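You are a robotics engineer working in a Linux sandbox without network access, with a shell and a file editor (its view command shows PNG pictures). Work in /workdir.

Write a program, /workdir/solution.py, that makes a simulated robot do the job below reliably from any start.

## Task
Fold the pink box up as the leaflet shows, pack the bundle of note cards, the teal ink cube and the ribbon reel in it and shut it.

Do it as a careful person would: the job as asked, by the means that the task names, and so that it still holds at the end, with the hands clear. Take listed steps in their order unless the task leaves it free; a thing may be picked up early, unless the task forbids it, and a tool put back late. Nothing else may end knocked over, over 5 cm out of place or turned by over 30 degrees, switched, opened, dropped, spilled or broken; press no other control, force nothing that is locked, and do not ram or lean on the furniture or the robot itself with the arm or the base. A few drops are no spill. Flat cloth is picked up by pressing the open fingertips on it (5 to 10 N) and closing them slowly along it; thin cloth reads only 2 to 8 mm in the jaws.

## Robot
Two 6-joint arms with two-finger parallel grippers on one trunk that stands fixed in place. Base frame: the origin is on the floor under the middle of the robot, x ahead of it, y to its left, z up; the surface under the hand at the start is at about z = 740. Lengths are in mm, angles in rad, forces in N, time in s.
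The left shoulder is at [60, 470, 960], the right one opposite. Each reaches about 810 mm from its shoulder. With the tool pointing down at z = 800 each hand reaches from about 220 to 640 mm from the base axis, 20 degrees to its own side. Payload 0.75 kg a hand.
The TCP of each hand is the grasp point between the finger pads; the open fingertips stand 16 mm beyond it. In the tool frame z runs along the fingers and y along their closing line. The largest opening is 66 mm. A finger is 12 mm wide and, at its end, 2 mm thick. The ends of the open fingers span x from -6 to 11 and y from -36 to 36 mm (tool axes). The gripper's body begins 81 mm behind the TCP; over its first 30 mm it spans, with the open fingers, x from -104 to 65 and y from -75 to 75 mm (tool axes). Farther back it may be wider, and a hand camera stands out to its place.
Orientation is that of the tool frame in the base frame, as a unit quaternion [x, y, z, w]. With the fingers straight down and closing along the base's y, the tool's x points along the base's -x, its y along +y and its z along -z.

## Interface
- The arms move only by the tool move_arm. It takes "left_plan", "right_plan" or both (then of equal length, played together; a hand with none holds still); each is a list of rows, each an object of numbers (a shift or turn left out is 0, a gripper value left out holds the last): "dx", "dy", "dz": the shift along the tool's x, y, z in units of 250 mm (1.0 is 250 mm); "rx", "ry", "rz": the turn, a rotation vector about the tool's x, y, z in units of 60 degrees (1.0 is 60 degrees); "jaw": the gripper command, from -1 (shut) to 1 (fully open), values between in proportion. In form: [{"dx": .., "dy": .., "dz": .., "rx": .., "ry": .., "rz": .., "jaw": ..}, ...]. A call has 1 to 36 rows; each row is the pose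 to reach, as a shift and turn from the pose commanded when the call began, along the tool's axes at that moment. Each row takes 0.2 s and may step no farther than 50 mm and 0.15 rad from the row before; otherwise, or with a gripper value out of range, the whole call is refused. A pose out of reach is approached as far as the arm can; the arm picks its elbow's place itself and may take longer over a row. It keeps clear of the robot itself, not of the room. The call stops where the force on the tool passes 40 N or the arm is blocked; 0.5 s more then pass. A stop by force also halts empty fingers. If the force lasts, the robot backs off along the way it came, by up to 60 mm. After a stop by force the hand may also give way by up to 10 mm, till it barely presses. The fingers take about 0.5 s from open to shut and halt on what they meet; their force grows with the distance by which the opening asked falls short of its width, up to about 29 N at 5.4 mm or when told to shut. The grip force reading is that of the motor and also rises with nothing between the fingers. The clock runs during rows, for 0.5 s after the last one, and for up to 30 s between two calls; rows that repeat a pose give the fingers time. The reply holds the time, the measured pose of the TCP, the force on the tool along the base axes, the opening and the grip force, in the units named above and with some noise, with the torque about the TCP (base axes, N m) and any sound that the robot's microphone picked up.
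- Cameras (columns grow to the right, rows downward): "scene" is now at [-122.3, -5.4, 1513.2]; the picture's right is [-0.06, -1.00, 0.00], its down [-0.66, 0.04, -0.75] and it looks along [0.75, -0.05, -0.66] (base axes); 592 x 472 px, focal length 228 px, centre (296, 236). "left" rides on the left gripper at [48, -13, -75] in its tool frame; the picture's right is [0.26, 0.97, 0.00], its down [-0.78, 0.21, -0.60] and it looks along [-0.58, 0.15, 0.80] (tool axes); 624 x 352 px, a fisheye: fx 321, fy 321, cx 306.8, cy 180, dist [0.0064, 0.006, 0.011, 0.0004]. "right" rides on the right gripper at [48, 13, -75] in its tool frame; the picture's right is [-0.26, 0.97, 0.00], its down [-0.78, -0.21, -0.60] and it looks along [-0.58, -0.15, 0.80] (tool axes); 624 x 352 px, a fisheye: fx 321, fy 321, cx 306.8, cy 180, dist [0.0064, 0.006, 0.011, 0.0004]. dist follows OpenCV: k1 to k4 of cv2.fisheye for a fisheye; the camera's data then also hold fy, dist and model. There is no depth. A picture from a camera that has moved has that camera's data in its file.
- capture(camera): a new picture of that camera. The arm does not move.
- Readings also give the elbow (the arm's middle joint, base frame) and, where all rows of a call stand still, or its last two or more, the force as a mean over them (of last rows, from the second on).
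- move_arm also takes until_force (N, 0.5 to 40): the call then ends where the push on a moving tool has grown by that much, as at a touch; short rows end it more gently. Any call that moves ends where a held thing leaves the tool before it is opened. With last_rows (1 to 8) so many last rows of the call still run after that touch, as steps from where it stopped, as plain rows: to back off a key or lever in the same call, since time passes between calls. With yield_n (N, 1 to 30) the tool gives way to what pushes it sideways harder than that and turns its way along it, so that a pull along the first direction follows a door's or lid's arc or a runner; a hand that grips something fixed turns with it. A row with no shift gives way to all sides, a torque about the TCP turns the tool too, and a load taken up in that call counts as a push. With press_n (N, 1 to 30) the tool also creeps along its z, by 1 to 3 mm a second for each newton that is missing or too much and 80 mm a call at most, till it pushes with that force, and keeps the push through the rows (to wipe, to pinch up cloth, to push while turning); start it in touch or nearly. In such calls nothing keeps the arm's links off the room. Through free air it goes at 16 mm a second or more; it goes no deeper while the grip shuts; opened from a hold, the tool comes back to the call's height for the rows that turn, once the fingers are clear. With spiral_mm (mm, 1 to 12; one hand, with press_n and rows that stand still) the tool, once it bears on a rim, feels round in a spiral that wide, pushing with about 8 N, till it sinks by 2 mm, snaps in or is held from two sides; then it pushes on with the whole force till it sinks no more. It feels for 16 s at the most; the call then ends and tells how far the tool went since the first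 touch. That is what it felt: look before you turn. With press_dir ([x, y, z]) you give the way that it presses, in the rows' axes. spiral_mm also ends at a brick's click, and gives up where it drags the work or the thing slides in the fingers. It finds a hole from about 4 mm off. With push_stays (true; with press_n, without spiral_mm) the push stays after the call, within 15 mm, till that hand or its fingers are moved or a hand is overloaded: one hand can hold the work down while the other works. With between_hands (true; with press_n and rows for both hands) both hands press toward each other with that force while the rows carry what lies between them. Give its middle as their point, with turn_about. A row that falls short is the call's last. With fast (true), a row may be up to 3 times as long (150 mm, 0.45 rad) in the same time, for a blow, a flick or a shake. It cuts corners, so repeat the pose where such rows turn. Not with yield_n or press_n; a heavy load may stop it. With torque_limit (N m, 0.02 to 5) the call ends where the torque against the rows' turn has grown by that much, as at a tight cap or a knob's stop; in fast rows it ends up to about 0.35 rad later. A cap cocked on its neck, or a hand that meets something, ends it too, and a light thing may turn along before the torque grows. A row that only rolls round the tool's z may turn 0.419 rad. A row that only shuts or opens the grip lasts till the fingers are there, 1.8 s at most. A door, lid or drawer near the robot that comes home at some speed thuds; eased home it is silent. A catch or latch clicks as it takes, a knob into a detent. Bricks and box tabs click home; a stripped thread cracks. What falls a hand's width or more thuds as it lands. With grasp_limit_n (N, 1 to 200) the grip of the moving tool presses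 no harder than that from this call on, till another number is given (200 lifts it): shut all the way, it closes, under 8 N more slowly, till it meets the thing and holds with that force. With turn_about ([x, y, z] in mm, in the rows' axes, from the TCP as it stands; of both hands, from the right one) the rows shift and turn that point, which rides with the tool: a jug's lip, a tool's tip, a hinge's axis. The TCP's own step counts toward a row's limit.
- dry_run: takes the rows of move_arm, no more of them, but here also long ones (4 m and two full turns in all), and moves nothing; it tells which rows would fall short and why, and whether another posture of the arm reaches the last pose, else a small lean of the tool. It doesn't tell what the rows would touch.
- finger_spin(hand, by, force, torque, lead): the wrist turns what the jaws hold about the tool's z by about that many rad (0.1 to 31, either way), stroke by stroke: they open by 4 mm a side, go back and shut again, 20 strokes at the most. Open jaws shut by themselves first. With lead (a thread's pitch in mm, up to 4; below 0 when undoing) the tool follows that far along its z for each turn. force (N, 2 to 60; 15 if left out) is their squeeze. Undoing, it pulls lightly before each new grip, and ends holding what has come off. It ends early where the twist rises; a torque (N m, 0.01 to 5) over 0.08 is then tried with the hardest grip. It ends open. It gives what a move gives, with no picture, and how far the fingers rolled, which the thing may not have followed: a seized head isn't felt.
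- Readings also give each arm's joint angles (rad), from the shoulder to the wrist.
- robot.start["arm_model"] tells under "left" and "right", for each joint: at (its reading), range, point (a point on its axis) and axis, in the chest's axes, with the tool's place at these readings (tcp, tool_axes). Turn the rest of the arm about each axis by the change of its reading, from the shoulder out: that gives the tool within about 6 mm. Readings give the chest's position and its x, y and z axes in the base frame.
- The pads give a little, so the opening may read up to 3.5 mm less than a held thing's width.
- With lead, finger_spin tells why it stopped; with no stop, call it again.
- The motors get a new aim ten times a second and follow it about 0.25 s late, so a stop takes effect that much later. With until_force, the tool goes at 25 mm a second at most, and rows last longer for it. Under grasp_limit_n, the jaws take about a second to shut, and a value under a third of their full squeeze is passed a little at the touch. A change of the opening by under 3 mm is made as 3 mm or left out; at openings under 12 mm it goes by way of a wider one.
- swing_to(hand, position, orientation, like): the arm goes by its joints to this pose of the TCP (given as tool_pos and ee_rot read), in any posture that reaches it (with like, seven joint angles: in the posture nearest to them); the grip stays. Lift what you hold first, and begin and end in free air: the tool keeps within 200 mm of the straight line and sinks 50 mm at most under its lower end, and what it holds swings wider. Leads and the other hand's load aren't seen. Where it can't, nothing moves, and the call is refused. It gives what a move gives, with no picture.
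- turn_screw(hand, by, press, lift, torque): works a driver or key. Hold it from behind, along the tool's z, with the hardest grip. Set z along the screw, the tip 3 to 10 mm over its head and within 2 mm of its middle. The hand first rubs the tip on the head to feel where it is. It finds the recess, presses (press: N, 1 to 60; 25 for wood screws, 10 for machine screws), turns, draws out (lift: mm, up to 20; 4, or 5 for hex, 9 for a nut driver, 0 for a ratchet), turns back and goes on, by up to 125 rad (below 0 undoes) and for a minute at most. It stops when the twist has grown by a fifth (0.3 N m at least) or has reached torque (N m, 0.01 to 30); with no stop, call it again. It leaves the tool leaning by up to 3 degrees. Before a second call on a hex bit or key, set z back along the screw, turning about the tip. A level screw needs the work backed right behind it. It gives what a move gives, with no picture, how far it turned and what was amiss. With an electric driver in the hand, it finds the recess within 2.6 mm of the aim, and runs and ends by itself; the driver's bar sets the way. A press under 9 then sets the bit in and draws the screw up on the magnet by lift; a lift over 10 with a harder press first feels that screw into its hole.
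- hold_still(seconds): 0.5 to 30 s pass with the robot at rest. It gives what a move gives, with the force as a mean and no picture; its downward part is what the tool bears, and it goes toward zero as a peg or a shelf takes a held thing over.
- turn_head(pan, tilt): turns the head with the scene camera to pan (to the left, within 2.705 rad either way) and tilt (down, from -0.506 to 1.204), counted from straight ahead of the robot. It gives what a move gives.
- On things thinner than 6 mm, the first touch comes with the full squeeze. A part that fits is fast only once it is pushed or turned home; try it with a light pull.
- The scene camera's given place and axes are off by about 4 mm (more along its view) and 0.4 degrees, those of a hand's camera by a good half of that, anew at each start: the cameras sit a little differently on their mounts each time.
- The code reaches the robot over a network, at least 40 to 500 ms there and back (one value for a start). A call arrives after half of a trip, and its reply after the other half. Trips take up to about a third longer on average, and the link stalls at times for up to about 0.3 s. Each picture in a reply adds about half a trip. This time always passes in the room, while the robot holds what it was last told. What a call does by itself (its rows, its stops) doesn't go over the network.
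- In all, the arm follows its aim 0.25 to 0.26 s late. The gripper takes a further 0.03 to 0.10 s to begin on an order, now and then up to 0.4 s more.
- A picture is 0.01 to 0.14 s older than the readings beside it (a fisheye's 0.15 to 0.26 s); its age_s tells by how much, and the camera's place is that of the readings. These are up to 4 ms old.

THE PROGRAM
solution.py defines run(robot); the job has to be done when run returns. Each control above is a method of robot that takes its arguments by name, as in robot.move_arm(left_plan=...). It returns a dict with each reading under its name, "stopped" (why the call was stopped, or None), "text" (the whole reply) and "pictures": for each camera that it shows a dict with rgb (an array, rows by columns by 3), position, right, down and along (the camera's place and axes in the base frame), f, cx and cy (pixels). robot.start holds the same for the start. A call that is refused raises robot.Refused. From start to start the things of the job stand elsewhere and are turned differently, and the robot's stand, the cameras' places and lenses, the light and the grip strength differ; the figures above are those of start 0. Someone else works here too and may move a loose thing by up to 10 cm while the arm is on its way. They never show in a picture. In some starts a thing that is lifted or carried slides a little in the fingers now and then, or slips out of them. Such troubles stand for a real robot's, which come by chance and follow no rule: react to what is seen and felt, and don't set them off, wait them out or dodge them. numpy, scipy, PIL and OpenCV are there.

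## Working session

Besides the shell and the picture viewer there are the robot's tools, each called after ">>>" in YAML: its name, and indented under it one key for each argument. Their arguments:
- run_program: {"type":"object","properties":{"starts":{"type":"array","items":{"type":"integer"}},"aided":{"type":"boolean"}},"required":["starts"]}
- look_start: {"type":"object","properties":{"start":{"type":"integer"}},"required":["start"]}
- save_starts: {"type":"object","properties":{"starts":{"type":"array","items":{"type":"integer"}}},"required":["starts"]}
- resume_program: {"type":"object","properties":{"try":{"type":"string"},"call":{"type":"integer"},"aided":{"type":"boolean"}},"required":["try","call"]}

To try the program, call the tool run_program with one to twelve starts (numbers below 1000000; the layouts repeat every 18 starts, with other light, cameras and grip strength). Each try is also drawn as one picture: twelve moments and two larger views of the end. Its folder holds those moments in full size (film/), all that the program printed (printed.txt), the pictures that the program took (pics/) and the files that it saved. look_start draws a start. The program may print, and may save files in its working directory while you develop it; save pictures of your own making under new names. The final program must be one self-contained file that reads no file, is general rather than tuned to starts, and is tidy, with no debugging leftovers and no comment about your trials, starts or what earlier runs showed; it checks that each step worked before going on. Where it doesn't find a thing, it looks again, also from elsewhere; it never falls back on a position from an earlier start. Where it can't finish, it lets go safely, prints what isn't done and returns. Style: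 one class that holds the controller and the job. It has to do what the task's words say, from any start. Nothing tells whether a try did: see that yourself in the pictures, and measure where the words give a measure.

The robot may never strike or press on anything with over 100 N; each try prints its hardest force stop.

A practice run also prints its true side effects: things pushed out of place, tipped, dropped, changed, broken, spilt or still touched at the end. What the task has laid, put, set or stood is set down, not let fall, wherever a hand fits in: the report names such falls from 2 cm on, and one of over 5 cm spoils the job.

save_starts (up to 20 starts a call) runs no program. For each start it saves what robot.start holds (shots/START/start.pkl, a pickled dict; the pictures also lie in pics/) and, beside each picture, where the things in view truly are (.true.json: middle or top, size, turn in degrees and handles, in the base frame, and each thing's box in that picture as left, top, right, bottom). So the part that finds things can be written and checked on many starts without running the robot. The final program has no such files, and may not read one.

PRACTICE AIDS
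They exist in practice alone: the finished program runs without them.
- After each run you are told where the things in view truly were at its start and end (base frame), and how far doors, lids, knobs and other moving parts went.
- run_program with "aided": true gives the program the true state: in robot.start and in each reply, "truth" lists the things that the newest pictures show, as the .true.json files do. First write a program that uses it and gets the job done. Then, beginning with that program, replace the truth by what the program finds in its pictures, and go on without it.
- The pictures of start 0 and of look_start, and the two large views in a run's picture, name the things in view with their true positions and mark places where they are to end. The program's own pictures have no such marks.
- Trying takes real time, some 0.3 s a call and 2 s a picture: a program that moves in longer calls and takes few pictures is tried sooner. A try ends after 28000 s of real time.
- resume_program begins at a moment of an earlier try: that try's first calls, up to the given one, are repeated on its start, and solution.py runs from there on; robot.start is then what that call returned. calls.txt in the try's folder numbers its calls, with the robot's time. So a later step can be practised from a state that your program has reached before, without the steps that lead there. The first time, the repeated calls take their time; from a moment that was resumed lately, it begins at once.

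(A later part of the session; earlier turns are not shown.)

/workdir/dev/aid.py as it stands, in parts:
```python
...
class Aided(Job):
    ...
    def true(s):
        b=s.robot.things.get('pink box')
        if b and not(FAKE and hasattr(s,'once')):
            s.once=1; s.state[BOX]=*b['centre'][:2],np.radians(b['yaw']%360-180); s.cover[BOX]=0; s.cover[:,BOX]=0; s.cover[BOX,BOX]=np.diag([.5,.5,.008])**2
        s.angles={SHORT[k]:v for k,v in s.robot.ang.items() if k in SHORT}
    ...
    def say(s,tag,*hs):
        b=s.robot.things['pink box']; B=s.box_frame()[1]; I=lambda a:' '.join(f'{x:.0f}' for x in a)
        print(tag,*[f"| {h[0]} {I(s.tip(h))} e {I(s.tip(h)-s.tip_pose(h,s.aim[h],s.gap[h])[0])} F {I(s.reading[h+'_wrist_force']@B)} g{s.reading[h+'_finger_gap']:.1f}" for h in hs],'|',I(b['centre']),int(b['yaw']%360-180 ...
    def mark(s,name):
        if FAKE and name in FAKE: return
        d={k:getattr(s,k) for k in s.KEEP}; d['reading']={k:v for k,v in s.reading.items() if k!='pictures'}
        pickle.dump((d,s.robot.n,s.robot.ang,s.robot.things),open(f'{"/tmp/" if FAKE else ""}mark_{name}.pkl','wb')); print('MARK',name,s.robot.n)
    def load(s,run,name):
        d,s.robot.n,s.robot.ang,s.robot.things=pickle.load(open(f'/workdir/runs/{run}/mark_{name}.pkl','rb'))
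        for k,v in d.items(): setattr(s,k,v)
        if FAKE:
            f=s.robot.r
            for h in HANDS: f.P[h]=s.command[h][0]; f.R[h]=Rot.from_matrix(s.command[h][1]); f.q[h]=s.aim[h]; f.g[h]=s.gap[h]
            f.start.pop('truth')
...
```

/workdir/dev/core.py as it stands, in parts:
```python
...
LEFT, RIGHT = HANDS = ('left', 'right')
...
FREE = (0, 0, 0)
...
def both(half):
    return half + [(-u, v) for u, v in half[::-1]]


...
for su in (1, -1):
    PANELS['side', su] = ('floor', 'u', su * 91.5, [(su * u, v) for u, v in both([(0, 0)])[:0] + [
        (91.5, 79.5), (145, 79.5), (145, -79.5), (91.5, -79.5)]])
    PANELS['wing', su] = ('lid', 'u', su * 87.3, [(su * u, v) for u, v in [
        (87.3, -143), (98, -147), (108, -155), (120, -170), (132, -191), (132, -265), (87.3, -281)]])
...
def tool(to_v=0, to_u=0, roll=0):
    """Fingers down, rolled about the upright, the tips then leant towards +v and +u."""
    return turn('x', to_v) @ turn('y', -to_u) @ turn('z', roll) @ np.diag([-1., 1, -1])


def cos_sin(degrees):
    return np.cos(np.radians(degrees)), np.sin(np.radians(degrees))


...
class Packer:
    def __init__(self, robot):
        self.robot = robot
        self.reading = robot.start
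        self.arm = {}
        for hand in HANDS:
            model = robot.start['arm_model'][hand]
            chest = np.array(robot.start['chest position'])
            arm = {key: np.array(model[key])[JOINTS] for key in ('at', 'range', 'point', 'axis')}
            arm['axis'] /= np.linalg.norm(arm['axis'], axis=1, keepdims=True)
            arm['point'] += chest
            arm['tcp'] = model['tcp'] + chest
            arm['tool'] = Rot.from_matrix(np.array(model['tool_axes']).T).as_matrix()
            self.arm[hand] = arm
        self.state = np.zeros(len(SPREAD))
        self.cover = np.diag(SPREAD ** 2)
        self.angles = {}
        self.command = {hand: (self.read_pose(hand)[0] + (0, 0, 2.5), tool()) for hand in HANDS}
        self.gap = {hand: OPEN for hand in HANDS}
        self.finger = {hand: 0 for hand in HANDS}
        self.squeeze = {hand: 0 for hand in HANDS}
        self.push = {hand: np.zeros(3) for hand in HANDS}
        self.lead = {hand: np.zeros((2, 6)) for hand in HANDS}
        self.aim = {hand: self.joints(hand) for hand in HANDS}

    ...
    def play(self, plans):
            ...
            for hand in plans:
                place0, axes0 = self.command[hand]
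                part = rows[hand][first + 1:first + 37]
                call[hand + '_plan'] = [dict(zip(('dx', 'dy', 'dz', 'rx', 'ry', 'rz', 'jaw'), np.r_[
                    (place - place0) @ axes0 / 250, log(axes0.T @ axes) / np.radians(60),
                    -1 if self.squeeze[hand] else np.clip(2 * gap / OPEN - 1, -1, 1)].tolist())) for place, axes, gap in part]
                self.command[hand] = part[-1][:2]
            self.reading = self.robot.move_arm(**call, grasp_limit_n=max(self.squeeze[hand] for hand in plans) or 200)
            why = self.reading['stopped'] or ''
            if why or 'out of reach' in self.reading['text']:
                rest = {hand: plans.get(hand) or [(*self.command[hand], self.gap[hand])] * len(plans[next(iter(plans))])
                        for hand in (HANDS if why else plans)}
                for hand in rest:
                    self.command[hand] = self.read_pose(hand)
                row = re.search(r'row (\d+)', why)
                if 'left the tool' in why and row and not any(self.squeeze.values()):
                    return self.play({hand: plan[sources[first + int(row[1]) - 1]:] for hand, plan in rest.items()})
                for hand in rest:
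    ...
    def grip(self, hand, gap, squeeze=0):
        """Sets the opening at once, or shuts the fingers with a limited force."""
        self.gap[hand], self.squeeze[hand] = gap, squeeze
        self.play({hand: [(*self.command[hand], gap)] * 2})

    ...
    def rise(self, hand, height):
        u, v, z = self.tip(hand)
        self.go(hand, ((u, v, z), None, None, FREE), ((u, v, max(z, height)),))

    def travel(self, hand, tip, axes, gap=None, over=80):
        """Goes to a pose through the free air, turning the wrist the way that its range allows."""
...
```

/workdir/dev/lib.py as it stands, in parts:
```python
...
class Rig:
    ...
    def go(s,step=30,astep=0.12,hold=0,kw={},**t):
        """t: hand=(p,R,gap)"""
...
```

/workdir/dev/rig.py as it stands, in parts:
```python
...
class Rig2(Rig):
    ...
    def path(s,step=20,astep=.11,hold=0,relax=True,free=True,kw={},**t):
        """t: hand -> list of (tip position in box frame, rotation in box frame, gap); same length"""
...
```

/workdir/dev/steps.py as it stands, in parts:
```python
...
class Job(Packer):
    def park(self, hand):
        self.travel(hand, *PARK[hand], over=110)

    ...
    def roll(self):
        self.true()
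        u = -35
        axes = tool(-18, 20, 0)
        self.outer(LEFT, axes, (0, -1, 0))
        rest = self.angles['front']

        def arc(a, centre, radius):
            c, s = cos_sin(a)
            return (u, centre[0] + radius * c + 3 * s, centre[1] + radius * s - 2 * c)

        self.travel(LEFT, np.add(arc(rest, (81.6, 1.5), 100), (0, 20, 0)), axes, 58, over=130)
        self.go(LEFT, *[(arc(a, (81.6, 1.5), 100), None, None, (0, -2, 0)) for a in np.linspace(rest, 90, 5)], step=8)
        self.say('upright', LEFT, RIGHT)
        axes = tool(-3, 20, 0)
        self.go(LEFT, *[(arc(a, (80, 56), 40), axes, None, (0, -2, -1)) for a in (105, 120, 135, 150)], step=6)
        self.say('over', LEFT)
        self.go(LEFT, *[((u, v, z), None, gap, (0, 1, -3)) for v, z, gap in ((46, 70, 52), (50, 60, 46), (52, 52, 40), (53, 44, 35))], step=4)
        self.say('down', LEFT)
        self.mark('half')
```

```bash
cd /workdir; grep -il -E "click|sound|thud" runs/*/printed.txt runs/*/calls.txt | head; ls runs/064_start5; cat runs/063_start5/printed.txt; cat runs/064_start5/printed.txt; tail -5 runs/064_start5/calls.txt | cut -c1-200; ls start0/pics; cat shots/5/pics/*scene*.true.json | head -c 3500
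```

```text
calls.txt
film
film.png
mark_pressed.pkl
pics
printed.txt
solution.py
upright | l -37 86 98 e -2 1 -4 F -6 15 -0 g57.8 | r 20 -28 4 e -0 -2 -0 F 4 4 7 g0.0 | 353 -94 741 -1  iw=4 wt=12 rs=86 rfe=89 fw=84 rbe=86 lfe=89 lbe=86 ls=86
over | l -36 47 76 e -1 0 -2 F -8 20 2 g57.5 | 353 -94 741 -1  iw=12 wt=53 rfe=93 fw=91 lfe=93
down | l -36 52 48 e -1 -1 4 F -8 14 11 g36.0 | 353 -94 741 -1  iw=30 wt=87 rs=90 rfe=89 fw=85 lfe=89 ls=90
MARK half 240
d | l -34 48 36 e 1 -3 4 F -3 7 8 g36.4 | 353 -94 741 -1  iw=34 wt=97 fw=88
d | l -34 49 24 e 1 -2 4 F 3 -6 8 g34.3 | 353 -94 741 -1  iw=46
d | l -35 50 10 e -0 -2 -0 F 1 -5 6 g34.3 | 353 -94 741 -1  iw=57
s | l -36 55 9 e -1 -1 -1 F 0 -1 -1 g27.5 | 353 -94 741 -1  iw=63
s | l -36 58 9 e -1 -3 -2 F 5 -10 -3 g24.5 | 352 -94 741 -1  iw=71 wt=91
s | l -36 64 10 e -1 -2 -3 F 1 -2 -4 g18.4 | 352 -94 742 -1  iw=92 wt=77 fw=89
  !! 247 stopped in row 3 (left hand): the held thing left the tool; the commanded pose is now the measured one
s | l -36 72 13 e -1 1 -1 F 5 -11 -7 g10.5 | 353 -95 741 -1  iw=109 wt=70
s | l -35 74 15 e -0 -1 1 F 2 -4 -7 g8.8 | 353 -94 743 -1 t1 iw=110 wt=70 fw=90
squeezed | l -35 74 15 e -0 -0 1 F 2 -4 -6 g8.8 | 353 -94 743 -1 t1 bw=1
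MARK squeezed 251
end | r 19 -29 4 e -1 -3 -0 F -2 -0 9 g0.0 | 353 -94 741 -1  wt=70 bw=0
end | r 19 -29 4 e -1 -3 -0 F -1 -1 8 g0.0 | 353 -94 741 -1  iw=109 wt=70 rs=90 rfe=90 fw=90 rbe=86 lfe=90 lbe=86 ls=89
press | l -29 74 58 e 1 1 1 F 2 -5 9 g0.0 | 353 -94 741 -1  
press | l -29 74 58 e 1 1 1 F 7 -13 8 g0.0 | 353 -94 741 -1  
press | l -29 74 58 e 1 1 1 F 3 -6 9 g0.0 | 353 -94 741 -1  
press | l -29 74 58 e 1 1 1 F -1 3 11 g0.0 | 353 -94 741 -1  
press | l -29 74 58 e 1 1 1 F 4 -6 19 g0.0 | 353 -94 741 -1  
up | l -28 73 95 e 1 -1 5 F 6 -11 1 g0.0 | 353 -94 741 -1  
MARK pressed 262
264 773.2 s move_arm
265 776.0 s move_arm
266 783.9 s move_arm
267 784.7 s move_arm
268 784.9 s capture
000_left.json
000_left.png
000_right.json
000_right.png
000_scene.json
000_scene.png
{"time_s": 0.0, "things": [{"name": "pink box", "centre": [409.0, -114.0, 741.0], "size": [183.0, 163.0, 3.0], "yaw": -176.0, "tilt": 0, "foot_top_z": [740.0, 743.0], "box": [267, 188, 330, 243]}, {"name": "bundle of note cards", "centre": [460.0, 163.0, 757.0], "size": [52.0, 80.0, 16.0], "yaw": -86.0, "tilt": 0, "foot_top_z": [749.0, 765.0], "box": [197, 198, 218, 223]}, {"name": "pink box inside", "top": [409.0, -116.0, 743.0], "size": [156.0, 126.0], "yaw": -176.0}, {"name": "teal ink cube", "centre": [369.0, 157.0, 757.0], "size": [34.0, 34.0, 17.0], "yaw": -86.0, "tilt": 0, "foot_top_z": [749.0, 766.0], "box": [203, 227, 217, 241]}, {"name": "ribbon reel", "centre": [293.0, 151.0, 757.0], "size": [46.0, 46.0, 16.0], "yaw": -86.0, "tilt": 0, "foot_top_z": [749.0, 765.0], "box": [204, 247, 221, 264]}, {"name": "order board", "centre": [383.0, 158.0, 744.0], "size": [100.0, 260.0, 9.0], "yaw": -86.0, "tilt": 0, "foot_top_z": [740.0, 749.0], "box": [191, 197, 233, 275]}, {"name": "folded yellow t-shirt",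 "centre": [381.0, 411.0, 792.0], "size": [189.0, 229.0, 21.0], "yaw": -90.0, "tilt": 0, "foot_top_z": [782.0, 802.0], "box": [76, 205, 152, 276]}, {"name": "pink box inner wall", "centre": [398.0, 53.0, 741.0], "handles": [[397.0, 71.0, 741.0]], "moves": "turns", "axis": [1.0, 0.07, 0.0], "pivot": [400.0, 27.0, 741.0], "now": -0.0, "shut_open": [90.0, 0.0], "box": [233, 201, 258, 249]}, {"name": "folded yellow t-shirt", "centre": [387.0, 405.0, 771.0], "size": [189.0, 229.0, 21.0], "yaw": -89.0, "tilt": 0, "foot_top_z": [758.0, 783.0], "box": [85, 212, 157, 280]}, {"name": "pink box wall top", "centre": [400.0, 23.0, 741.0], "moves": "turns", "axis": [1.0, 0.07, 0.0], "pivot": [400.0, 20.0, 741.0], "now": -0.0, "shut_open": [90.0, 0.0], "box": [249, 200, 260, 246]}, {"name": "pink box right side", "centre": [291.0, -122.0, 741.0], "moves": "turns", "axis": [-0.07, 1.0, 0.0], "pivot": [318.0, -120.0, 741.0], "now": 0.0, "shut_open": [90.0, 0.0], "box": [279, 232, 335, 258]}, {"name": "pink box right front ear", "centre": [284.0, -15.0, 741.0], "handles": [[287.0, 8.0, 741.0]], "moves": "turns", "axis": [1.0, 0.07, 0.0], "pivot": [285.0, -44.0, 741.0], "now": -0.0, "shut_open": [90.0, 0.0], "box": [260, 243, 283, 260]}, {"name": "folded yellow t-shirt", "centre": [390.0, 409.0, 750.0], "size": [189.0, 229.0, 21.0], "yaw": -91.0, "tilt": 0, "foot_top_z": [738.0, 762.0], "box": [86, 216, 159, 281]}, {"name": "pink box front wall", "centre": [402.0, -6.0, 741.0], "moves": "turns", "axis": [1.0, 0.07, 0.0], "pivot": [403.0, -33.0, 741.0], "now": -0.0, "shut_open": [90.0, 0.0], "box": [250, 197, 278, 247]}, {"name": "pink box right back ear", "centre": [298.0, -230.0, 741.0], "handles": [[304.0, -252.0, 741.0]], "moves": "turns", "axis": [-1.0, -0.07, 0.0], "pivot": [295.0, -200.0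, 741.0], "now": 0.0, "shut_open": [90.0, 0.0], "box": [330, 229, 353, 246]}, {"name": "pink box left front ear", "centre": [520.0, 1.0, 741.0], "handles": [[508.0, 22.0, 741.0]], "moves": "turns", "axis": [1.0, 0.07, 0.0], "pivot": [522.0, -29.0, 741.0], "now": -0.0, "shut_open": [90.0, 0.0], "box": [248, 185, 267, 199]}]}
```

```bash
cd /workdir; ls runs/064_start5/pics | tail -5; cat dev/mont.py; cat dev/rect.py dev/top.py; sed -n 1,113p dev/lib.py | grep -n "def "; cat dev/fk.py dev/fake.py
```

```text
325_right.json
325_right.png
import sys, cv2, numpy as np
def montage(files, out, cols=3, scale=1.0, label=True):
    ims=[]
    for f in files:
        im=cv2.imread(f) if isinstance(f,str) else f
        if scale!=1: im=cv2.resize(im,None,fx=scale,fy=scale,interpolation=cv2.INTER_CUBIC if scale>1 else cv2.INTER_AREA)
        im=im.copy()
        if label and isinstance(f,str): cv2.putText(im,f[-28:],(3,12),0,0.4,(0,255,255),1)
        ims.append(im)
    h=max(i.shape[0] for i in ims); w=max(i.shape[1] for i in ims)
    rows=(len(ims)+cols-1)//cols
    M=np.zeros((rows*h,cols*w,3),np.uint8)
    for k,i in enumerate(ims):
        M[k//cols*h:k//cols*h+i.shape[0],k%cols*w:k%cols*w+i.shape[1]]=i
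    cv2.imwrite(out,M)
if __name__=='__main__':
    montage(sys.argv[4:],sys.argv[1],int(sys.argv[2]),float(sys.argv[3]))
from lib import *
def rect(cam,c,th,z=743,s=2.5,U=(-170,170),V=(-350,220)):
    v=V[1]-(np.arange(int((V[1]-V[0])*s))+.5)/s; u=U[1]-(np.arange(int((U[1]-U[0])*s))+.5)/s
    VV,UU=np.meshgrid(v,u)
    X=Rz(th).apply(np.stack([UU,VV,0*UU],-1).reshape(-1,3))+[c[0],c[1],z]
    p=project(cam,X).reshape(*UU.shape,2).astype(np.float32)
    return cv2.remap(cam['rgb'][...,::-1].copy(),p[...,0],p[...,1],cv2.INTER_CUBIC)
def grid(im,s=2.5,U=(-170,170),V=(-350,220),d=50):
    for u in range(-500,500,d):
        y=int((U[1]-u)*s); cv2.line(im,(0,y),(im.shape[1],y),(255,255,255),1); cv2.putText(im,str(u),(2,y-2),0,.4,(0,0,0))
    for v in range(-500,500,d):
        x=int((V[1]-v)*s); cv2.line(im,(x,0),(x,im.shape[0]),(255,255,255),1); cv2.putText(im,str(v),(x+2,10),0,.4,(0,0,0))
    return im
from lib import *
import flat,mont
def top(cam,s=3.,x0=800,x1=150,y0=400,y1=-750,z=740):
    X,Y=np.meshgrid(np.arange(x0,x1,-s),np.arange(y0,y1,-s),indexing='ij')
    uv=project(cam,np.stack([X,Y,0*X+z],-1)).astype(np.float32)
    return cv2.remap(cam['rgb'][...,::-1],uv[...,0],uv[...,1],cv2.INTER_LINEAR),lambda p:np.int32(np.c_[(y0-p[:,1])/s,(x0-p[:,0])/s]*16)
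if __name__=='__main__':
    ims=[]
    for n in range(18):
        im,f=top(loadpic(f'../shots/{n}/pics/000_scene.png'),2.6); im=im.copy()
        cv2.polylines(im,[f(flat.outline()+[395,-160])],True,(255,0,0),1,cv2.LINE_AA,4)
        for x in (250,600): cv2.line(im,*map(tuple,f(np.array([[x,400],[x,-750]]))),(0,255,255),1,cv2.LINE_AA,4)
        cv2.putText(im,str(n),(3,15),0,.6,(0,0,255),2); ims.append(im)
    mont.montage(ims,'v/a.png',4)
6:def Rx(a): return Rot.from_euler('x',a,degrees=True)
7:def Ry(a): return Rot.from_euler('y',a,degrees=True)
8:def Rz(a): return Rot.from_euler('z',a,degrees=True)
9:def project(cam,X):
17:def rays(cam,uv):
27:def loadpic(f):
32:    def __init__(s,robot):
37:    def rec(s,o,tag=''):
40:    def save(s): pickle.dump(s.log,open('log.pkl','wb'))
41:    def pos(s,h): return np.array(s.o[h+'_tool_pos'])
42:    def rot(s,h): return Rot.from_quat(s.o[h+'_ee_rot'])
43:    def rows(s,plans,**kw):
61:    def go(s,step=30,astep=0.12,hold=0,kw={},**t):
71:    def cap(s,c):
75:    def state(s,h):
78:def truth(o):
80:def angles(o):
87:    def __init__(s,m,chest):
92:    def chain(s,q):
98:    def jac(s,q):
101:    def ik(s,p,R,q):
109:def kins(start): return {h:Kin(start['arm_model'][h],np.array(start['chest position'])) for h in H}
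110:def joints(o,h): return np.array(o[h+'_joint angles'])[Kin.IDX]
111:def frame(z,y):
import sys,runpy,io,contextlib,traceback; sys.path.insert(0,'/workdir/dev')
from fake import Fake,H
import aid,body,core; aid.FAKE.append(1)
for a in (core.GIVE,core.SAG,core.PLAY,core.LOAD_PLAY): a[:]=0
class F(Fake):
    worst={}
    def row(s):
        C={h:body.cloud(h,s.K[h].chain(s.q[h]),s.g[h]) for h in H}; d=body.dist(C['left'],C['right'])
        st=[x for x in traceback.extract_stack() if 'solution' in x.filename or 'steps' in x.filename]; key=tuple(f'{x.name}:{x.lineno}' for x in st)
        if d[0]<LIM and d<s.worst.get(key,(99,)): s.worst[key]=d
        for h in H:
            z=C[h][0][:,2]-740; z[C[h][1]=='finger']=99; k=z.argmin()
            if z[k]<20 and z[k]<s.worst.get((h,),(99,))[0]: s.worst[(h,)]=(z[k],'low',str(C[h][1][k]))
LIM=float(sys.argv[2]) if len(sys.argv)>2 else 25
f=F(int(sys.argv[1]))
with contextlib.redirect_stdout(io.StringIO()):
    try: runpy.run_path('/workdir/solution.py')['run'](f)
    except aid.Trouble as e: print([(x.name,x.lineno) for x in traceback.extract_tb(e.__traceback__) if 'solution' in x.filename or 'steps' in x.filename],e,file=sys.stderr)
for k,v in f.worst.items(): print(*k,round(v[0]),*v[1:])
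print('fake done',f.calls,'calls',round(f.t),'s')
"""Kinematic stand-in: checks reach and row limits of a script without the simulator."""
import sys,runpy,os,io,contextlib; sys.path.insert(0,'/workdir/dev')
from lib import *
class Fake:
    class Refused(Exception): pass
    def __init__(s,n,log=None):
        s.start=pickle.load(open(f'/workdir/shots/{n%18}/start.pkl','rb'))
        s.start['truth']=json.load(open(f'/workdir/shots/{n%18}/pics/000_scene.true.json'))['things']
        s.K=kins(s.start); s.q={h:joints(s.start,h) for h in H}; s.t=0;s.calls=0
        s.P={h:np.array(s.start[h+'_tool_pos'])+[0,0,5] for h in H}; s.R={h:DOWN for h in H}; s.g={h:66 for h in H}
    def reply(s):
        o=dict(s.start); o['text']='t: 0'; o['t']=s.t; s.calls+=1
        for h in H:
            s.q[h],e=s.K[h].ik(s.P[h],s.R[h],s.q[h])
            o[h+'_tool_pos']=list(s.P[h]); o[h+'_ee_rot']=list(s.R[h].as_quat()); o[h+'_joint angles']=list(np.insert(s.q[h],2,0)); o[h+'_finger_gap']=s.g[h]
        return o
    def row(s): pass
    def move_arm(s,**k):
        tr={}
        for h in H:
            rows=k.get(h+'_plan')
            if not rows: continue
            assert len(rows)<=36; P0,R0=s.P[h],s.R[h]
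            for r in rows:
                p=P0+R0.apply([r[a]*250 for a in('dx','dy','dz')]); R=R0*Rot.from_rotvec([r[a]*np.radians(60) for a in('rx','ry','rz')])
                assert np.linalg.norm(p-s.P[h])<=50 and (s.R[h].inv()*R).magnitude()<=.15,(h,p-s.P[h],(s.R[h].inv()*R).magnitude())
                s.P[h],s.R[h]=p,R; s.q[h],e=s.K[h].ik(p,R,s.q[h])
                if e>1: print('SHORT',h,p,e,file=sys.stderr)
                if 'jaw' in r: s.g[h]=(r['jaw']+1)*33
                tr.setdefault(h,[]).append((s.q[h],s.g[h]))
            n=len(rows)
        for i in sorted({*range(0,n,2),n-1}):
            for h in tr: s.q[h],s.g[h]=tr[h][i]
            s.row()
        s.t+=.2*n+.6; return s.reply()
    def capture(s,camera):
        o=s.reply(); o['pictures']={camera:s.start['pictures'][camera]}; return o
    def hold_still(s,seconds): return s.reply()
    def turn_head(s,**k): return s.reply()
if __name__=='__main__':
    import rig; box0=rig.Rig2.box; rig.Rig2.look=lambda s,h:None; rig.Rig2.save=lambda s:None
    def land(s,h,u,v,R=None,g=None,z=0,N=6,top=12):
        s.to(h,(u,v,z+top),R,g,F=(0,0,0)); s.to(h,(u,v,z),F=(0,0,-N)); return 0
    rig.Rig2.land=land; rig.Rig2.mark=lambda s,n:None; rig.Rig2.box=lambda s,o=None: None if hasattr(s,'bx') else box0(s,o); rig.FAKE.append(1)
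    f=Fake(int(sys.argv[1]))
    with contextlib.redirect_stdout(io.StringIO()):
        try: runpy.run_path('/workdir/solution.py')['run'](f)
        except RuntimeError as e:
            import traceback; print([ (x.lineno) for x in traceback.extract_tb(e.__traceback__) if 'solution' in x.filename],e,file=sys.stderr)
    print('fake done',f.calls,'calls',round(f.t),'s')
```

```bash
cd /workdir; python3 -c "
import cv2
im=cv2.imread('runs/064_start5/pics/325_right.png'); print(im.shape)
cv2.imwrite('dev/v/a.png',cv2.resize(im,None,fx=2.2,fy=2.2,interpolation=cv2.INTER_CUBIC))"
```

```text
(352, 624, 3)
```

View /workdir/dev/v/a.png

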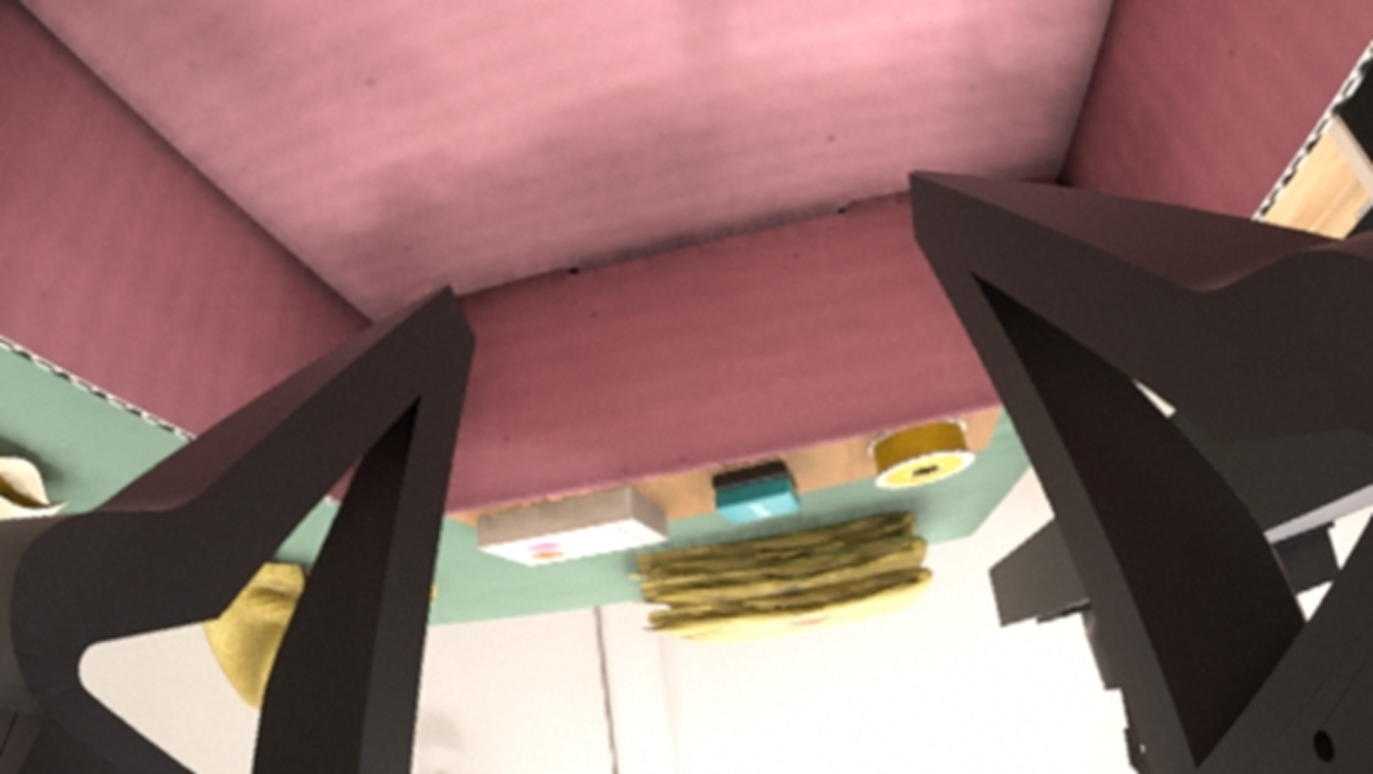

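```bash
cd /workdir; cat > solution.py <<'E'
import sys; sys.path.insert(0,'/workdir/dev')
from aid import *
L,R=HANDS
def run(robot):
    g=Aided(robot); g.load('063_start5','squeezed')
    g.squeeze={L:0,R:0}
    def fine(t):
        a=g.robot.ang; g.say(t,L); print('     ',a['fw'],a['wt'],a['iw'], 'foot',round(81.6+53.2*cos_sin(a['fw'])[0]+6.6*cos_sin(a['fw']+a['wt'])[0]+54*cos_sin(a['fw']+a['wt']+a['iw'])[0],1))
    print(list(g.reading))
    g.grip(L,40); fine('open')
    u=-35
    g.go(L,((u,66,22),None,None,FREE),step=4); fine('back')
    for v,z,f in ((72,20,2),(74,17,4),(75,14,7),(76,11,10),(77,9,14)):
        g.go(L,((u,v,z),None,None,(0,f,-4)),step=2); fine('push')
    g.go(L,((u,66,12),None,None,FREE),step=4); fine('back')
    print(g.reading['text'])
E
python3 dev/fk.py 5
```

```text
fake done 8 calls 12 s
```

>>> resume_program:
  try: "063_start5"
  call: 251
  aided: true

```text
start 5: the program ran to its end; ended at 755 s after 8 calls; force stops 0; side effects: order box is still touched; order box left back ear is still touched; picture: runs/065_start5/film.png
truly, at the start (base frame, mm): pink box middle [409.0, -114.0, 741.0], turned -176.0 degrees; bundle of note cards middle [460.0, 163.0, 757.0], turned -86.0 degrees; pink box inside top [409.0, -116.0, 743.0], turned -176.0 degrees; teal ink cube middle [369.0, 157.0, 757.0], turned -86.0 degrees; ribbon reel middle [293.0, 151.0, 757.0], turned -86.0 degrees; order board middle [383.0, 158.0, 744.0], turned -86.0 degrees; folded yellow t-shirt middle [381.0, 411.0, 792.0], turned -90.0 degrees; pink box inner wall middle [398.0, 53.0, 741.0], turned to -0.0 degrees (shut 90.0, open 0.0); folded yellow t-shirt middle [387.0, 405.0, 771.0], turned -89.0 degrees; pink box wall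 top middle [400.0, 23.0, 741.0], turned to -0.0 degrees (shut 90.0, open 0.0); pink box right side middle [291.0, -122.0, 741.0], turned to 0.0 degrees (shut 90.0, open 0.0); pink box right front ear middle [284.0, -15.0, 741.0], turned to -0.0 degrees (shut 90.0, open 0.0); folded yellow t-shirt middle [390.0, 409.0, 750.0], turned -91.0 degrees; pink box front wall middle [402.0, -6.0, 741.0], turned to -0.0 degrees (shut 90.0, open 0.0); pink box right back ear middle [298.0, -230.0, 741.0], turned to 0.0 degrees (shut 90.0, open 0.0); pink box left front ear middle [520.0, 1.0, 741.0], turned to -0.0 degrees (shut 90.0, open 0.0)
truly, at the end (base frame, mm): pink box middle [352.0, -87.0, 741.0], turned 176.0 degrees; bundle of note cards middle [460.0, 163.0, 757.0], turned -86.0 degrees; pink box inside top [352.0, -89.0, 743.0], turned 176.0 degrees; teal ink cube middle [369.0, 157.0, 757.0], turned -86.0 degrees; ribbon reel middle [293.0, 151.0, 757.0], turned -86.0 degrees; pink box right front ear middle [295.0, -5.0, 768.0], turned to 89.6 degrees (shut 90.0, open 0.0); pink box inner wall middle [357.0, -13.0, 771.0], turned to 108.9 degrees (shut 90.0, open 0.0); pink box front wall middle [357.0, -6.0, 768.0], turned to 89.8 degrees (shut 90.0, open 0.0); pink box wall top middle [357.0, -9.0, 796.0], turned to 69.5 degrees (shut 90.0, open 0.0); pink box left back ear middle [410.0, -171.0, 768.0], turned to 85.3 degrees (shut 90.0, open 0.0); pink box back wall middle [346.0, -195.0, 741.0], turned to 0.0 degrees (shut 90.0, open 0.0); pink box left side middle [444.0, -93.0, 768.0], turned to 89.1 degrees (shut 90.0, open 0.0); pink box right side middle [261.0, -81.0, 768.0], turned to 89.7 degrees (shut 90.0, open 0.0); pink box right back ear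 middle [285.0, -163.0, 768.0], turned to 86.3 degrees (shut 90.0, open 0.0); pink box lid middle [339.0, -298.0, 741.0], turned to -0.0 degrees (shut 90.0, open 0.0); order board middle [383.0, 158.0, 744.0], turned -86.0 degrees
truly, parts that move: pink box inner wall turns from 90 (shut) to 0 (open) degrees: -0 at the start, -0 to 109.6 on the way, 108.9 at the end; pink box wall top turns from 90 (shut) to 0 (open) degrees: -0 at the start, -0 to 70.5 on the way, 69.5 at the end; pink box right side turns from 90 (shut) to 0 (open) degrees: 0 at the start, 0 to 89.8 on the way, 89.7 at the end; pink box right front ear turns from 90 (shut) to 0 (open) degrees: -0 at the start, -0 to 89.6 on the way, 89.6 at the end; pink box front wall turns from 90 (shut) to 0 (open) degrees: -0 at the start, -0 to 90 on the way, 89.8 at the end; pink box right back ear turns from 90 (shut) to 0 (open) degrees: 0 at the start, 0 to 86.4 on the way, 86.3 at the end; pink box left front ear turns from 90 (shut) to 0 (open) degrees: -0 at the start, -0 to -0 on the way, -0 at the end; pink box left back ear turns from 90 (shut) to 0 (open) degrees: 86.1 at the start, 85.3 to 86.1 on the way, 85.3 at the end
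['stopped', 'text', 't', 'left_tool_pos', 'left_ee_rot', 'left_wrist_force', 'left_mean force', 'left_wrist_torque', 'left_finger_gap', 'left_gripper_force', 'left_joint angles', 'left_elbow', 'right_tool_pos', 'right_ee_rot', 'right_wrist_force', 'right_mean force', 'right_wrist_torque', 'right_finger_gap', 'right_gripper_force', 'right_joint angles', 'right_elbow', 'chest position', 'chest axes', 'head pan, tilt', 'truth']
open | l -35 58 15 e -0 -0 1 F 2 -7 -4 g39.8 | 353 -94 741 -1  iw=109 wt=70 rs=90 rfe=90 fw=90 rbe=86 lfe=90 lbe=86 ls=89
      89.8 69.5 108.9 foot 73.9
back | l -33 64 31 e 2 -2 9 F 1 1 -1 g39.8 | 353 -94 741 -1  
      89.8 69.5 108.8 foot 73.8
push | l -33 72 23 e 2 0 3 F 8 -18 -5 g39.8 | 353 -94 741 -1  
      89.8 69.5 108.8 foot 73.8
push | l -33 73 21 e 2 -1 4 F 4 -14 2 g40.5 | 353 -94 741 -1  
      89.8 69.5 108.8 foot 73.8
push | l -32 73 19 e 3 -2 5 F 4 -15 6 g40.8 | 353 -94 741 -1  
      89.8 69.5 108.8 foot 73.8
push | l -32 75 17 e 3 -1 6 F 1 -13 7 g40.8 | 352 -92 741 -2  
      89.8 69.5 108.8 foot 73.8
push | l -30 80 14 e 5 3 5 F 1 -10 5 g40.8 | 352 -87 741 -3  
      89.9 69.5 108.9 foot 73.9
back | l -34 65 17 e 1 -1 5 F -1 3 -1 g39.8 | 352 -87 741 -4  
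      89.8 69.5 108.9 foot 73.9
t: 755.0
left_tool_pos: [320.1, 0.6, 771.6]
left_ee_rot: [-0.028, 0.989, -0.001, 0.144]
left_wrist_force: [-1.2, 3.5, -1.3]
left_wrist_torque: [-0.1, 0.12, 0.01]
left_finger_gap: 39.8
left_gripper_force: 0.2
left_joint angles: [1.162, 0.812, 0.0, 1.321, -0.335, 0.925, 1.41]
left_elbow: [163.0, 232.1, 1123.2]
right_tool_pos: [371.7, -127.6, 756.2]
right_ee_rot: [0.667, 0.722, 0.092, -0.161]
right_wrist_force: [0.1, 2.4, 7.3]
right_wrist_torque: [0.02, 0.15, 0.01]
right_finger_gap: 0.0
right_gripper_force: 21.0
right_joint angles: [0.686, 0.648, 0.0, 1.752, 0.571, 0.681, 1.738]
right_elbow: [236.8, -324.9, 1163.0]
left joints allow a turn about the tool's z of: [4.363, -1.571]
chest position: [-0.1, 0.2, 960.2]
chest axes: [[1.0, 0.0, 0.0001], [0.0, 1.0, -0.0001], [-0.0001, 0.0001, 1.0]]
head pan, tilt: [-0.18, 1.009]
```

```bash
cd /workdir; cat > solution.py <<'E'
import sys; sys.path.insert(0,'/workdir/dev')
from aid import *
L,R=HANDS
def run(robot):
    g=Aided(robot); g.load('063_start5','squeezed')
    g.squeeze={L:0,R:0}
    def fine(t):
        a=g.robot.ang; g.say(t,L); print('     ',a['fw'],a['wt'],a['iw'], 'foot',round(81.6+53.2*cos_sin(a['fw'])[0]+6.6*cos_sin(a['fw']+a['wt'])[0]+54*cos_sin(a['fw']+a['wt']+a['iw'])[0],1), g.reading['left_gripper_force'])
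    g.grip(L,24); fine('open')
    u=-35
    g.go(L,((u,66,18),tool(0,20,0),None,FREE),step=4); fine('back')
    g.finger[L]=0
    g.go(L,((u,78.3,20),),step=4); fine('mid')
    g.grip(L,3,6); fine('clamp')
    for z,f in ((17,5),(12,9),(8,14)):
        g.go(L,((u,78.3,z),None,None,(0,0,-f)),step=2); fine('push')
    g.grip(L,30); fine('open')
    g.go(L,((u,80,14),tool(8,20,0),None,FREE),step=4); fine('tilt')
    g.grip(L,3,6); fine('clamp')
    for z,f in ((11,5),(8,9),(6,14)):
        g.go(L,((u,81,z),None,None,(0,0,-f)),step=2); fine('push')
    g.grip(L,30); fine('open')
E
python3 dev/fk.py 5
```

```text
fake done 14 calls 18 s
```

>>> resume_program:
  try: "063_start5"
  call: 251
  aided: true

```text
start 5: the program ran to its end; ended at 764 s after 14 calls; force stops 0; side effects: order box is still touched; picture: runs/066_start5/film.png
truly, at the start (base frame, mm): pink box middle [409.0, -114.0, 741.0], turned -176.0 degrees; bundle of note cards middle [460.0, 163.0, 757.0], turned -86.0 degrees; pink box inside top [409.0, -116.0, 743.0], turned -176.0 degrees; teal ink cube middle [369.0, 157.0, 757.0], turned -86.0 degrees; ribbon reel middle [293.0, 151.0, 757.0], turned -86.0 degrees; order board middle [383.0, 158.0, 744.0], turned -86.0 degrees; folded yellow t-shirt middle [381.0, 411.0, 792.0], turned -90.0 degrees; pink box inner wall middle [398.0, 53.0, 741.0], turned to -0.0 degrees (shut 90.0, open 0.0); folded yellow t-shirt middle [387.0, 405.0, 771.0], turned -89.0 degrees; pink box wall top middle [400.0, 23.0, 741.0], turned to -0.0 degrees (shut 90.0, open 0.0); pink box right side middle [291.0, -122.0, 741.0], turned to 0.0 degrees (shut 90.0, open 0.0); pink box right front ear middle [284.0, -15.0, 741.0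], turned to -0.0 degrees (shut 90.0, open 0.0); folded yellow t-shirt middle [390.0, 409.0, 750.0], turned -91.0 degrees; pink box front wall middle [402.0, -6.0, 741.0], turned to -0.0 degrees (shut 90.0, open 0.0); pink box right back ear middle [298.0, -230.0, 741.0], turned to 0.0 degrees (shut 90.0, open 0.0); pink box left front ear middle [520.0, 1.0, 741.0], turned to -0.0 degrees (shut 90.0, open 0.0)
truly, at the end (base frame, mm): pink box middle [353.0, -95.0, 741.0], turned 179.0 degrees; bundle of note cards middle [460.0, 163.0, 757.0], turned -86.0 degrees; pink box inside top [353.0, -96.0, 743.0], turned 179.0 degrees; teal ink cube middle [369.0, 157.0, 757.0], turned -86.0 degrees; ribbon reel middle [293.0, 151.0, 757.0], turned -86.0 degrees; pink box right front ear middle [292.0, -15.0, 768.0], turned to 89.6 degrees (shut 90.0, open 0.0); pink box front wall middle [355.0, -13.0, 768.0], turned to 89.6 degrees (shut 90.0, open 0.0); pink box inner wall middle [355.0, -20.0, 770.0], turned to 99.5 degrees (shut 90.0, open 0.0); pink box wall top middle [355.0, -16.0, 795.0], turned to 79.6 degrees (shut 90.0, open 0.0); pink box left back ear middle [414.0, -176.0, 769.0], turned to 86.0 degrees (shut 90.0, open 0.0); pink box back wall middle [351.0, -203.0, 741.0], turned to 0.1 degrees (shut 90.0, open 0.0); pink box left side middle [445.0, -96.0, 768.0], turned to 88.8 degrees (shut 90.0, open 0.0); pink box right back ear middle [289.0, -173.0, 768.0], turned to 86.3 degrees (shut 90.0, open 0.0); pink box right side middle [261.0, -93.0, 768.0], turned to 89.3 degrees (shut 90.0, open 0.0); pink box lid middle [349.0, -306.0, 742.0], turned to -0.1 degrees (shut 90.0, open 0.0); order board middle [383.0, 158.0, 744.0], turned -86.0 degrees
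truly, parts that move: pink box inner wall turns from 90 (shut) to 0 (open) degrees: -0 at the start, -0 to 109.9 on the way, 99.5 at the end; pink box wall top turns from 90 (shut) to 0 (open) degrees: -0 at the start, -0 to 79.8 on the way, 79.6 at the end; pink box right side turns from 90 (shut) to 0 (open) degrees: 0 at the start, 0 to 89.8 on the way, 89.3 at the end; pink box right front ear turns from 90 (shut) to 0 (open) degrees: -0 at the start, -0 to 90 on the way, 89.6 at the end; pink box front wall turns from 90 (shut) to 0 (open) degrees: -0 at the start, -0 to 90.5 on the way, 89.6 at the end; pink box right back ear turns from 90 (shut) to 0 (open) degrees: 0 at the start, 0 to 86.4 on the way, 86.3 at the end; pink box left front ear turns from 90 (shut) to 0 (open) degrees: -0 at the start, -0 to -0 on the way, -0 at the end; pink box left back ear turns from 90 (shut) to 0 (open) degrees: 86.1 at the start, 86 to 86.1 on the way, 86 at the end
open | l -35 66 15 e -0 -0 1 F 2 -7 -4 g23.8 | 353 -94 741 -1  iw=109 wt=70 rs=90 rfe=90 fw=90 rbe=86 lfe=90 lbe=86 ls=89
      89.8 69.5 108.9 foot 73.9 0.0
back | l -34 63 27 e 1 -3 9 F 3 -5 -1 g23.8 | 353 -94 741 -1  
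      89.8 69.5 108.8 foot 73.8 0.1
mid | l -34 76 27 e 1 -2 7 F -2 5 -0 g23.8 | 353 -94 741 -1  
      89.8 69.5 108.8 foot 73.8 0.0
clamp | l -34 77 27 e 1 -1 7 F -5 10 0 g9.9 | 353 -95 741 -1  
      89.9 69.4 108.9 foot 73.8 3.5
push | l -33 77 23 e 2 -2 6 F 3 -4 10 g10.2 | 353 -95 741 -1  
      89.8 69.6 108.7 foot 73.8 5.2
push | l -33 77 17 e 2 -1 5 F 0 1 10 g10.2 | 353 -95 741 -1  
      89.8 69.6 108.7 foot 73.8 5.2
push | l -34 77 10 e 1 -1 2 F 2 -4 10 g10.5 | 353 -94 741 -1  
      89.8 69.6 108.8 foot 73.9 4.6
open | l -36 79 5 e -1 1 -3 F -1 2 8 g30.3 | 353 -94 741 -1  
      89.8 69.6 108.7 foot 73.8 0.2
tilt | l -34 80 17 e 1 0 3 F -2 6 -1 g30.3 | 353 -94 741 -1  
      89.8 69.6 108.7 foot 73.8 0.2
clamp | l -34 79 17 e 1 -1 3 F -2 3 -0 g11.2 | 353 -94 741 -1  iw=110
      90.2 68.9 109.9 foot 74.3 6.6
push | l -34 79 14 e 1 -2 3 F -2 5 9 g10.5 | 353 -94 741 -1  iw=102 wt=78
      90.4 78.3 102.1 foot 75.5 4.2
push | l -34 79 10 e 1 -2 2 F -1 2 9 g10.5 | 353 -94 741 -1  
      90.5 79.1 101.3 foot 75.5 4.8
  !! 264 heard: click, click
push | l -35 79 6 e -0 -2 -0 F 4 -7 10 g10.5 | 353 -94 741 -1  iw=100 wt=80
      90.5 79.8 100.5 foot 75.4 4.3
open | l -34 83 7 e 1 2 1 F -2 6 16 g28.2 | 353 -95 741 -1  iw=100
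      89.6 79.6 99.5 foot 74.3 0.0
```

```bash
cd /workdir; python3 - <<'E'
import re
s=open('dev/steps.py').read()
s=s.replace("""        self.mark('half')
""","""        self.mark('half')
        self.seat()

    def seat(self):
        u = -35
        self.clicks = 0
        self.go(LEFT, ((u, 51, 32),), ((u, 51, 20),), ((u, 52, 10),), step=4)
        self.say('low', LEFT)
        self.go(LEFT, *[((u, v, z), tool(lean, 20, 0), gap, (0, 0, -2))
                        for v, z, gap, lean in ((56, 10, 30, 0), (61, 11, 25, 3), (66, 13, 20, 6), (70, 15, 17, 8))], step=4)
        self.say('closed', LEFT)
        self.finger[LEFT] = 0
        for lean in (8, 10, 12):
            self.go(LEFT, ((u, 80, 17), tool(lean, 20, 0), None, FREE), step=4)
            self.grip(LEFT, 3, 6)
            self.say('clamp', LEFT)
            for z, force in ((12, 5), (8, 9), (6, 14)):
                self.go(LEFT, ((u, 81, z), None, None, (0, 0, -force)), step=2)
                self.say('  push', LEFT)
            self.go(LEFT, (None, None, None, FREE))
            self.grip(LEFT, 24)
            if self.clicks >= 2:
                break
        self.rise(LEFT, 80)
        self.say('seated', LEFT)
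""")
open('dev/steps.py','w').write(s)
s=open('dev/core.py').read()
s=s.replace("""            why = self.reading['stopped'] or ''
""","""            self.clicks += self.reading['text'].count('click')
            why = self.reading['stopped'] or ''
""").replace("""        self.angles = {}
""","""        self.angles = {}
        self.clicks = 0
""").replace("[(su * u, v) for u, v in both([(0, 0)])[:0] + [","[(su * u, v) for u, v in [")
open('dev/core.py','w').write(s)
E
cat > solution.py <<'E'
import sys; sys.path.insert(0,'/workdir/dev')
from aid import *
L,R=HANDS
def run(robot):
    g=Aided(robot); g.load('063_start5','half')
    g.seat(); g.true()
    g.travel(L,(-30,76,75),tool(-3,10,90),0)
    g.go(L,((-30,76,62),))
    for f in (8,20):
        g.go(L,((-30,76,56),None,None,(0,0,-f)),step=2); g.say('press',L)
    g.rise(L,90); g.say('up',L); g.park(L); g.rise(R,90); g.mark('rolled')
E
python3 dev/fk.py 5
```

```text
fake done 32 calls 63 s
```

>>> resume_program:
  try: "063_start5"
  call: 240
  aided: true

```text
start 5: the program ran to its end; ended at 787 s after 33 calls; force stops 0; side effects: none; picture: runs/067_start5/film.png
truly, at the start (base frame, mm): pink box middle [409.0, -114.0, 741.0], turned -176.0 degrees; bundle of note cards middle [460.0, 163.0, 757.0], turned -86.0 degrees; pink box inside top [409.0, -116.0, 743.0], turned -176.0 degrees; teal ink cube middle [369.0, 157.0, 757.0], turned -86.0 degrees; ribbon reel middle [293.0, 151.0, 757.0], turned -86.0 degrees; order board middle [383.0, 158.0, 744.0], turned -86.0 degrees; folded yellow t-shirt middle [381.0, 411.0, 792.0], turned -90.0 degrees; pink box inner wall middle [398.0, 53.0, 741.0], turned to -0.0 degrees (shut 90.0, open 0.0); folded yellow t-shirt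 middle [387.0, 405.0, 771.0], turned -89.0 degrees; pink box wall top middle [400.0, 23.0, 741.0], turned to -0.0 degrees (shut 90.0, open 0.0); pink box right side middle [291.0, -122.0, 741.0], turned to 0.0 degrees (shut 90.0, open 0.0); pink box right front ear middle [284.0, -15.0, 741.0], turned to -0.0 degrees (shut 90.0, open 0.0); folded yellow t-shirt middle [390.0, 409.0, 750.0], turned -91.0 degrees; pink box front wall middle [402.0, -6.0, 741.0], turned to -0.0 degrees (shut 90.0, open 0.0); pink box right back ear middle [298.0, -230.0, 741.0], turned to 0.0 degrees (shut 90.0, open 0.0); pink box left front ear middle [520.0, 1.0, 741.0], turned to -0.0 degrees (shut 90.0, open 0.0)
truly, at the end (base frame, mm): pink box middle [353.0, -92.0, 741.0], turned 178.0 degrees; bundle of note cards middle [460.0, 163.0, 757.0], turned -86.0 degrees; pink box inside top [353.0, -94.0, 743.0], turned 178.0 degrees; teal ink cube middle [369.0, 157.0, 757.0], turned -86.0 degrees; ribbon reel middle [293.0, 151.0, 757.0], turned -86.0 degrees; pink box left back ear middle [414.0, -174.0, 770.0], turned to 86.0 degrees (shut 90.0, open 0.0); pink box left side middle [446.0, -95.0, 768.0], turned to 87.0 degrees (shut 90.0, open 0.0); pink box right back ear middle [287.0, -170.0, 769.0], turned to 86.3 degrees (shut 90.0, open 0.0); pink box back wall middle [349.0, -200.0, 741.0], turned to 0.0 degrees (shut 90.0, open 0.0); pink box inner wall middle [356.0, -4.0, 797.0], turned to 57.2 degrees (shut 90.0, open 0.0); pink box right side middle [260.0, -89.0, 768.0], turned to 88.0 degrees (shut 90.0, open 0.0); pink box left front ear middle [419.0, -14.0, 770.0], turned to 86.0 degrees (shut 90.0, open 0.0); pink box front wall middle [356.0, 6.0, 762.0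], turned to 51.3 degrees (shut 90.0, open 0.0); pink box right front ear middle [292.0, -10.0, 769.0], turned to 86.3 degrees (shut 90.0, open 0.0); pink box wall top middle [357.0, 22.0, 786.0], turned to 53.6 degrees (shut 90.0, open 0.0); pink box lid middle [346.0, -303.0, 741.0], turned to -0.0 degrees (shut 90.0, open 0.0)
truly, parts that move: pink box inner wall turns from 90 (shut) to 0 (open) degrees: -0 at the start, -0 to 104.9 on the way, 57.2 at the end; pink box wall top turns from 90 (shut) to 0 (open) degrees: -0 at the start, -0 to 97.1 on the way, 53.6 at the end; pink box right side turns from 90 (shut) to 0 (open) degrees: 0 at the start, 0 to 90 on the way, 88 at the end; pink box right front ear turns from 90 (shut) to 0 (open) degrees: -0 at the start, -0 to 92.7 on the way, 86.3 at the end; pink box front wall turns from 90 (shut) to 0 (open) degrees: -0 at the start, -0 to 90.6 on the way, 51.3 at the end; pink box right back ear turns from 90 (shut) to 0 (open) degrees: 0 at the start, 0 to 86.5 on the way, 86.3 at the end; pink box left front ear turns from 90 (shut) to 0 (open) degrees: -0 at the start, -0 to 93.1 on the way, 86 at the end; pink box left back ear turns from 90 (shut) to 0 (open) degrees: 86.2 at the start, 86 to 86.2 on the way, 86 at the end
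low | l -36 51 10 e -1 -1 0 F -2 1 5 g36.7 | 353 -94 741 -1  iw=57 wt=97 rs=90 rfe=90 fw=89 rbe=86 lfe=90 lbe=86 ls=90
  !! 242 stopped in row 9 (left hand): the held thing left the tool; the commanded pose is now the measured one
closed | l -36 70 11 e -1 -0 -4 F -1 2 -2 g15.3 | 352 -93 742 -1  iw=105 wt=70 rs=89 fw=90 ls=88
clamp | l -35 77 22 e -0 -3 5 F -2 4 -0 g16.7 | 352 -93 742 -1  iw=98 wt=73 fw=89
  push | l -35 77 21 e 0 -4 9 F -2 -2 10 g16.3 | 352 -93 741 -1  
  push | l -34 76 16 e 1 -5 8 F -3 8 12 g16.7 | 352 -93 741 -1  iw=100 wt=72 lfe=90
  push | l -34 76 13 e 1 -5 7 F 2 -5 12 g16.7 | 352 -93 741 -1  
clamp | l -36 76 22 e -1 -4 5 F 3 -11 0 g19.4 | 352 -93 741 -1  iw=93 wt=75 fw=90
  push | l -35 76 21 e -0 -5 9 F -4 3 10 g19.4 | 352 -93 741 -1  
  push | l -35 75 17 e -0 -6 9 F -1 0 11 g20.1 | 352 -93 741 -1  iw=94
  push | l -35 75 14 e -0 -6 8 F 1 -6 14 g20.1 | 352 -93 741 -1  wt=74
clamp | l -35 77 21 e -0 -3 4 F 4 -12 1 g21.1 | 352 -93 741 -1  wt=75
  push | l -35 77 19 e 0 -4 7 F -0 -2 10 g20.7 | 352 -93 741 -1  iw=96 wt=74
  push | l -35 77 15 e 0 -4 7 F -5 11 13 g21.1 | 352 -93 741 -1  
  push | l -35 76 11 e -0 -5 5 F 3 -8 12 g21.4 | 352 -93 741 -1  iw=98 wt=72 rfe=91
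seated | l -36 77 85 e -1 -2 5 F 3 -8 0 g23.8 | 352 -92 741 -2  iw=57 wt=54 rs=88 rfe=86 fw=52 lfe=86 ls=87
press | l -30 75 58 e 0 -1 2 F 3 -6 9 g0.0 | 352 -92 741 -2  iw=63 wt=57 rs=90 lfe=89 ls=89
press | l -30 75 57 e 0 -1 1 F 0 -2 12 g0.0 | 352 -92 741 -2  rfe=87
up | l -29 74 92 e 1 -1 2 F 5 -7 0 g0.0 | 352 -92 741 -2  iw=57 wt=54 rs=88 rfe=86 lfe=86 ls=87
MARK rolled 273
```

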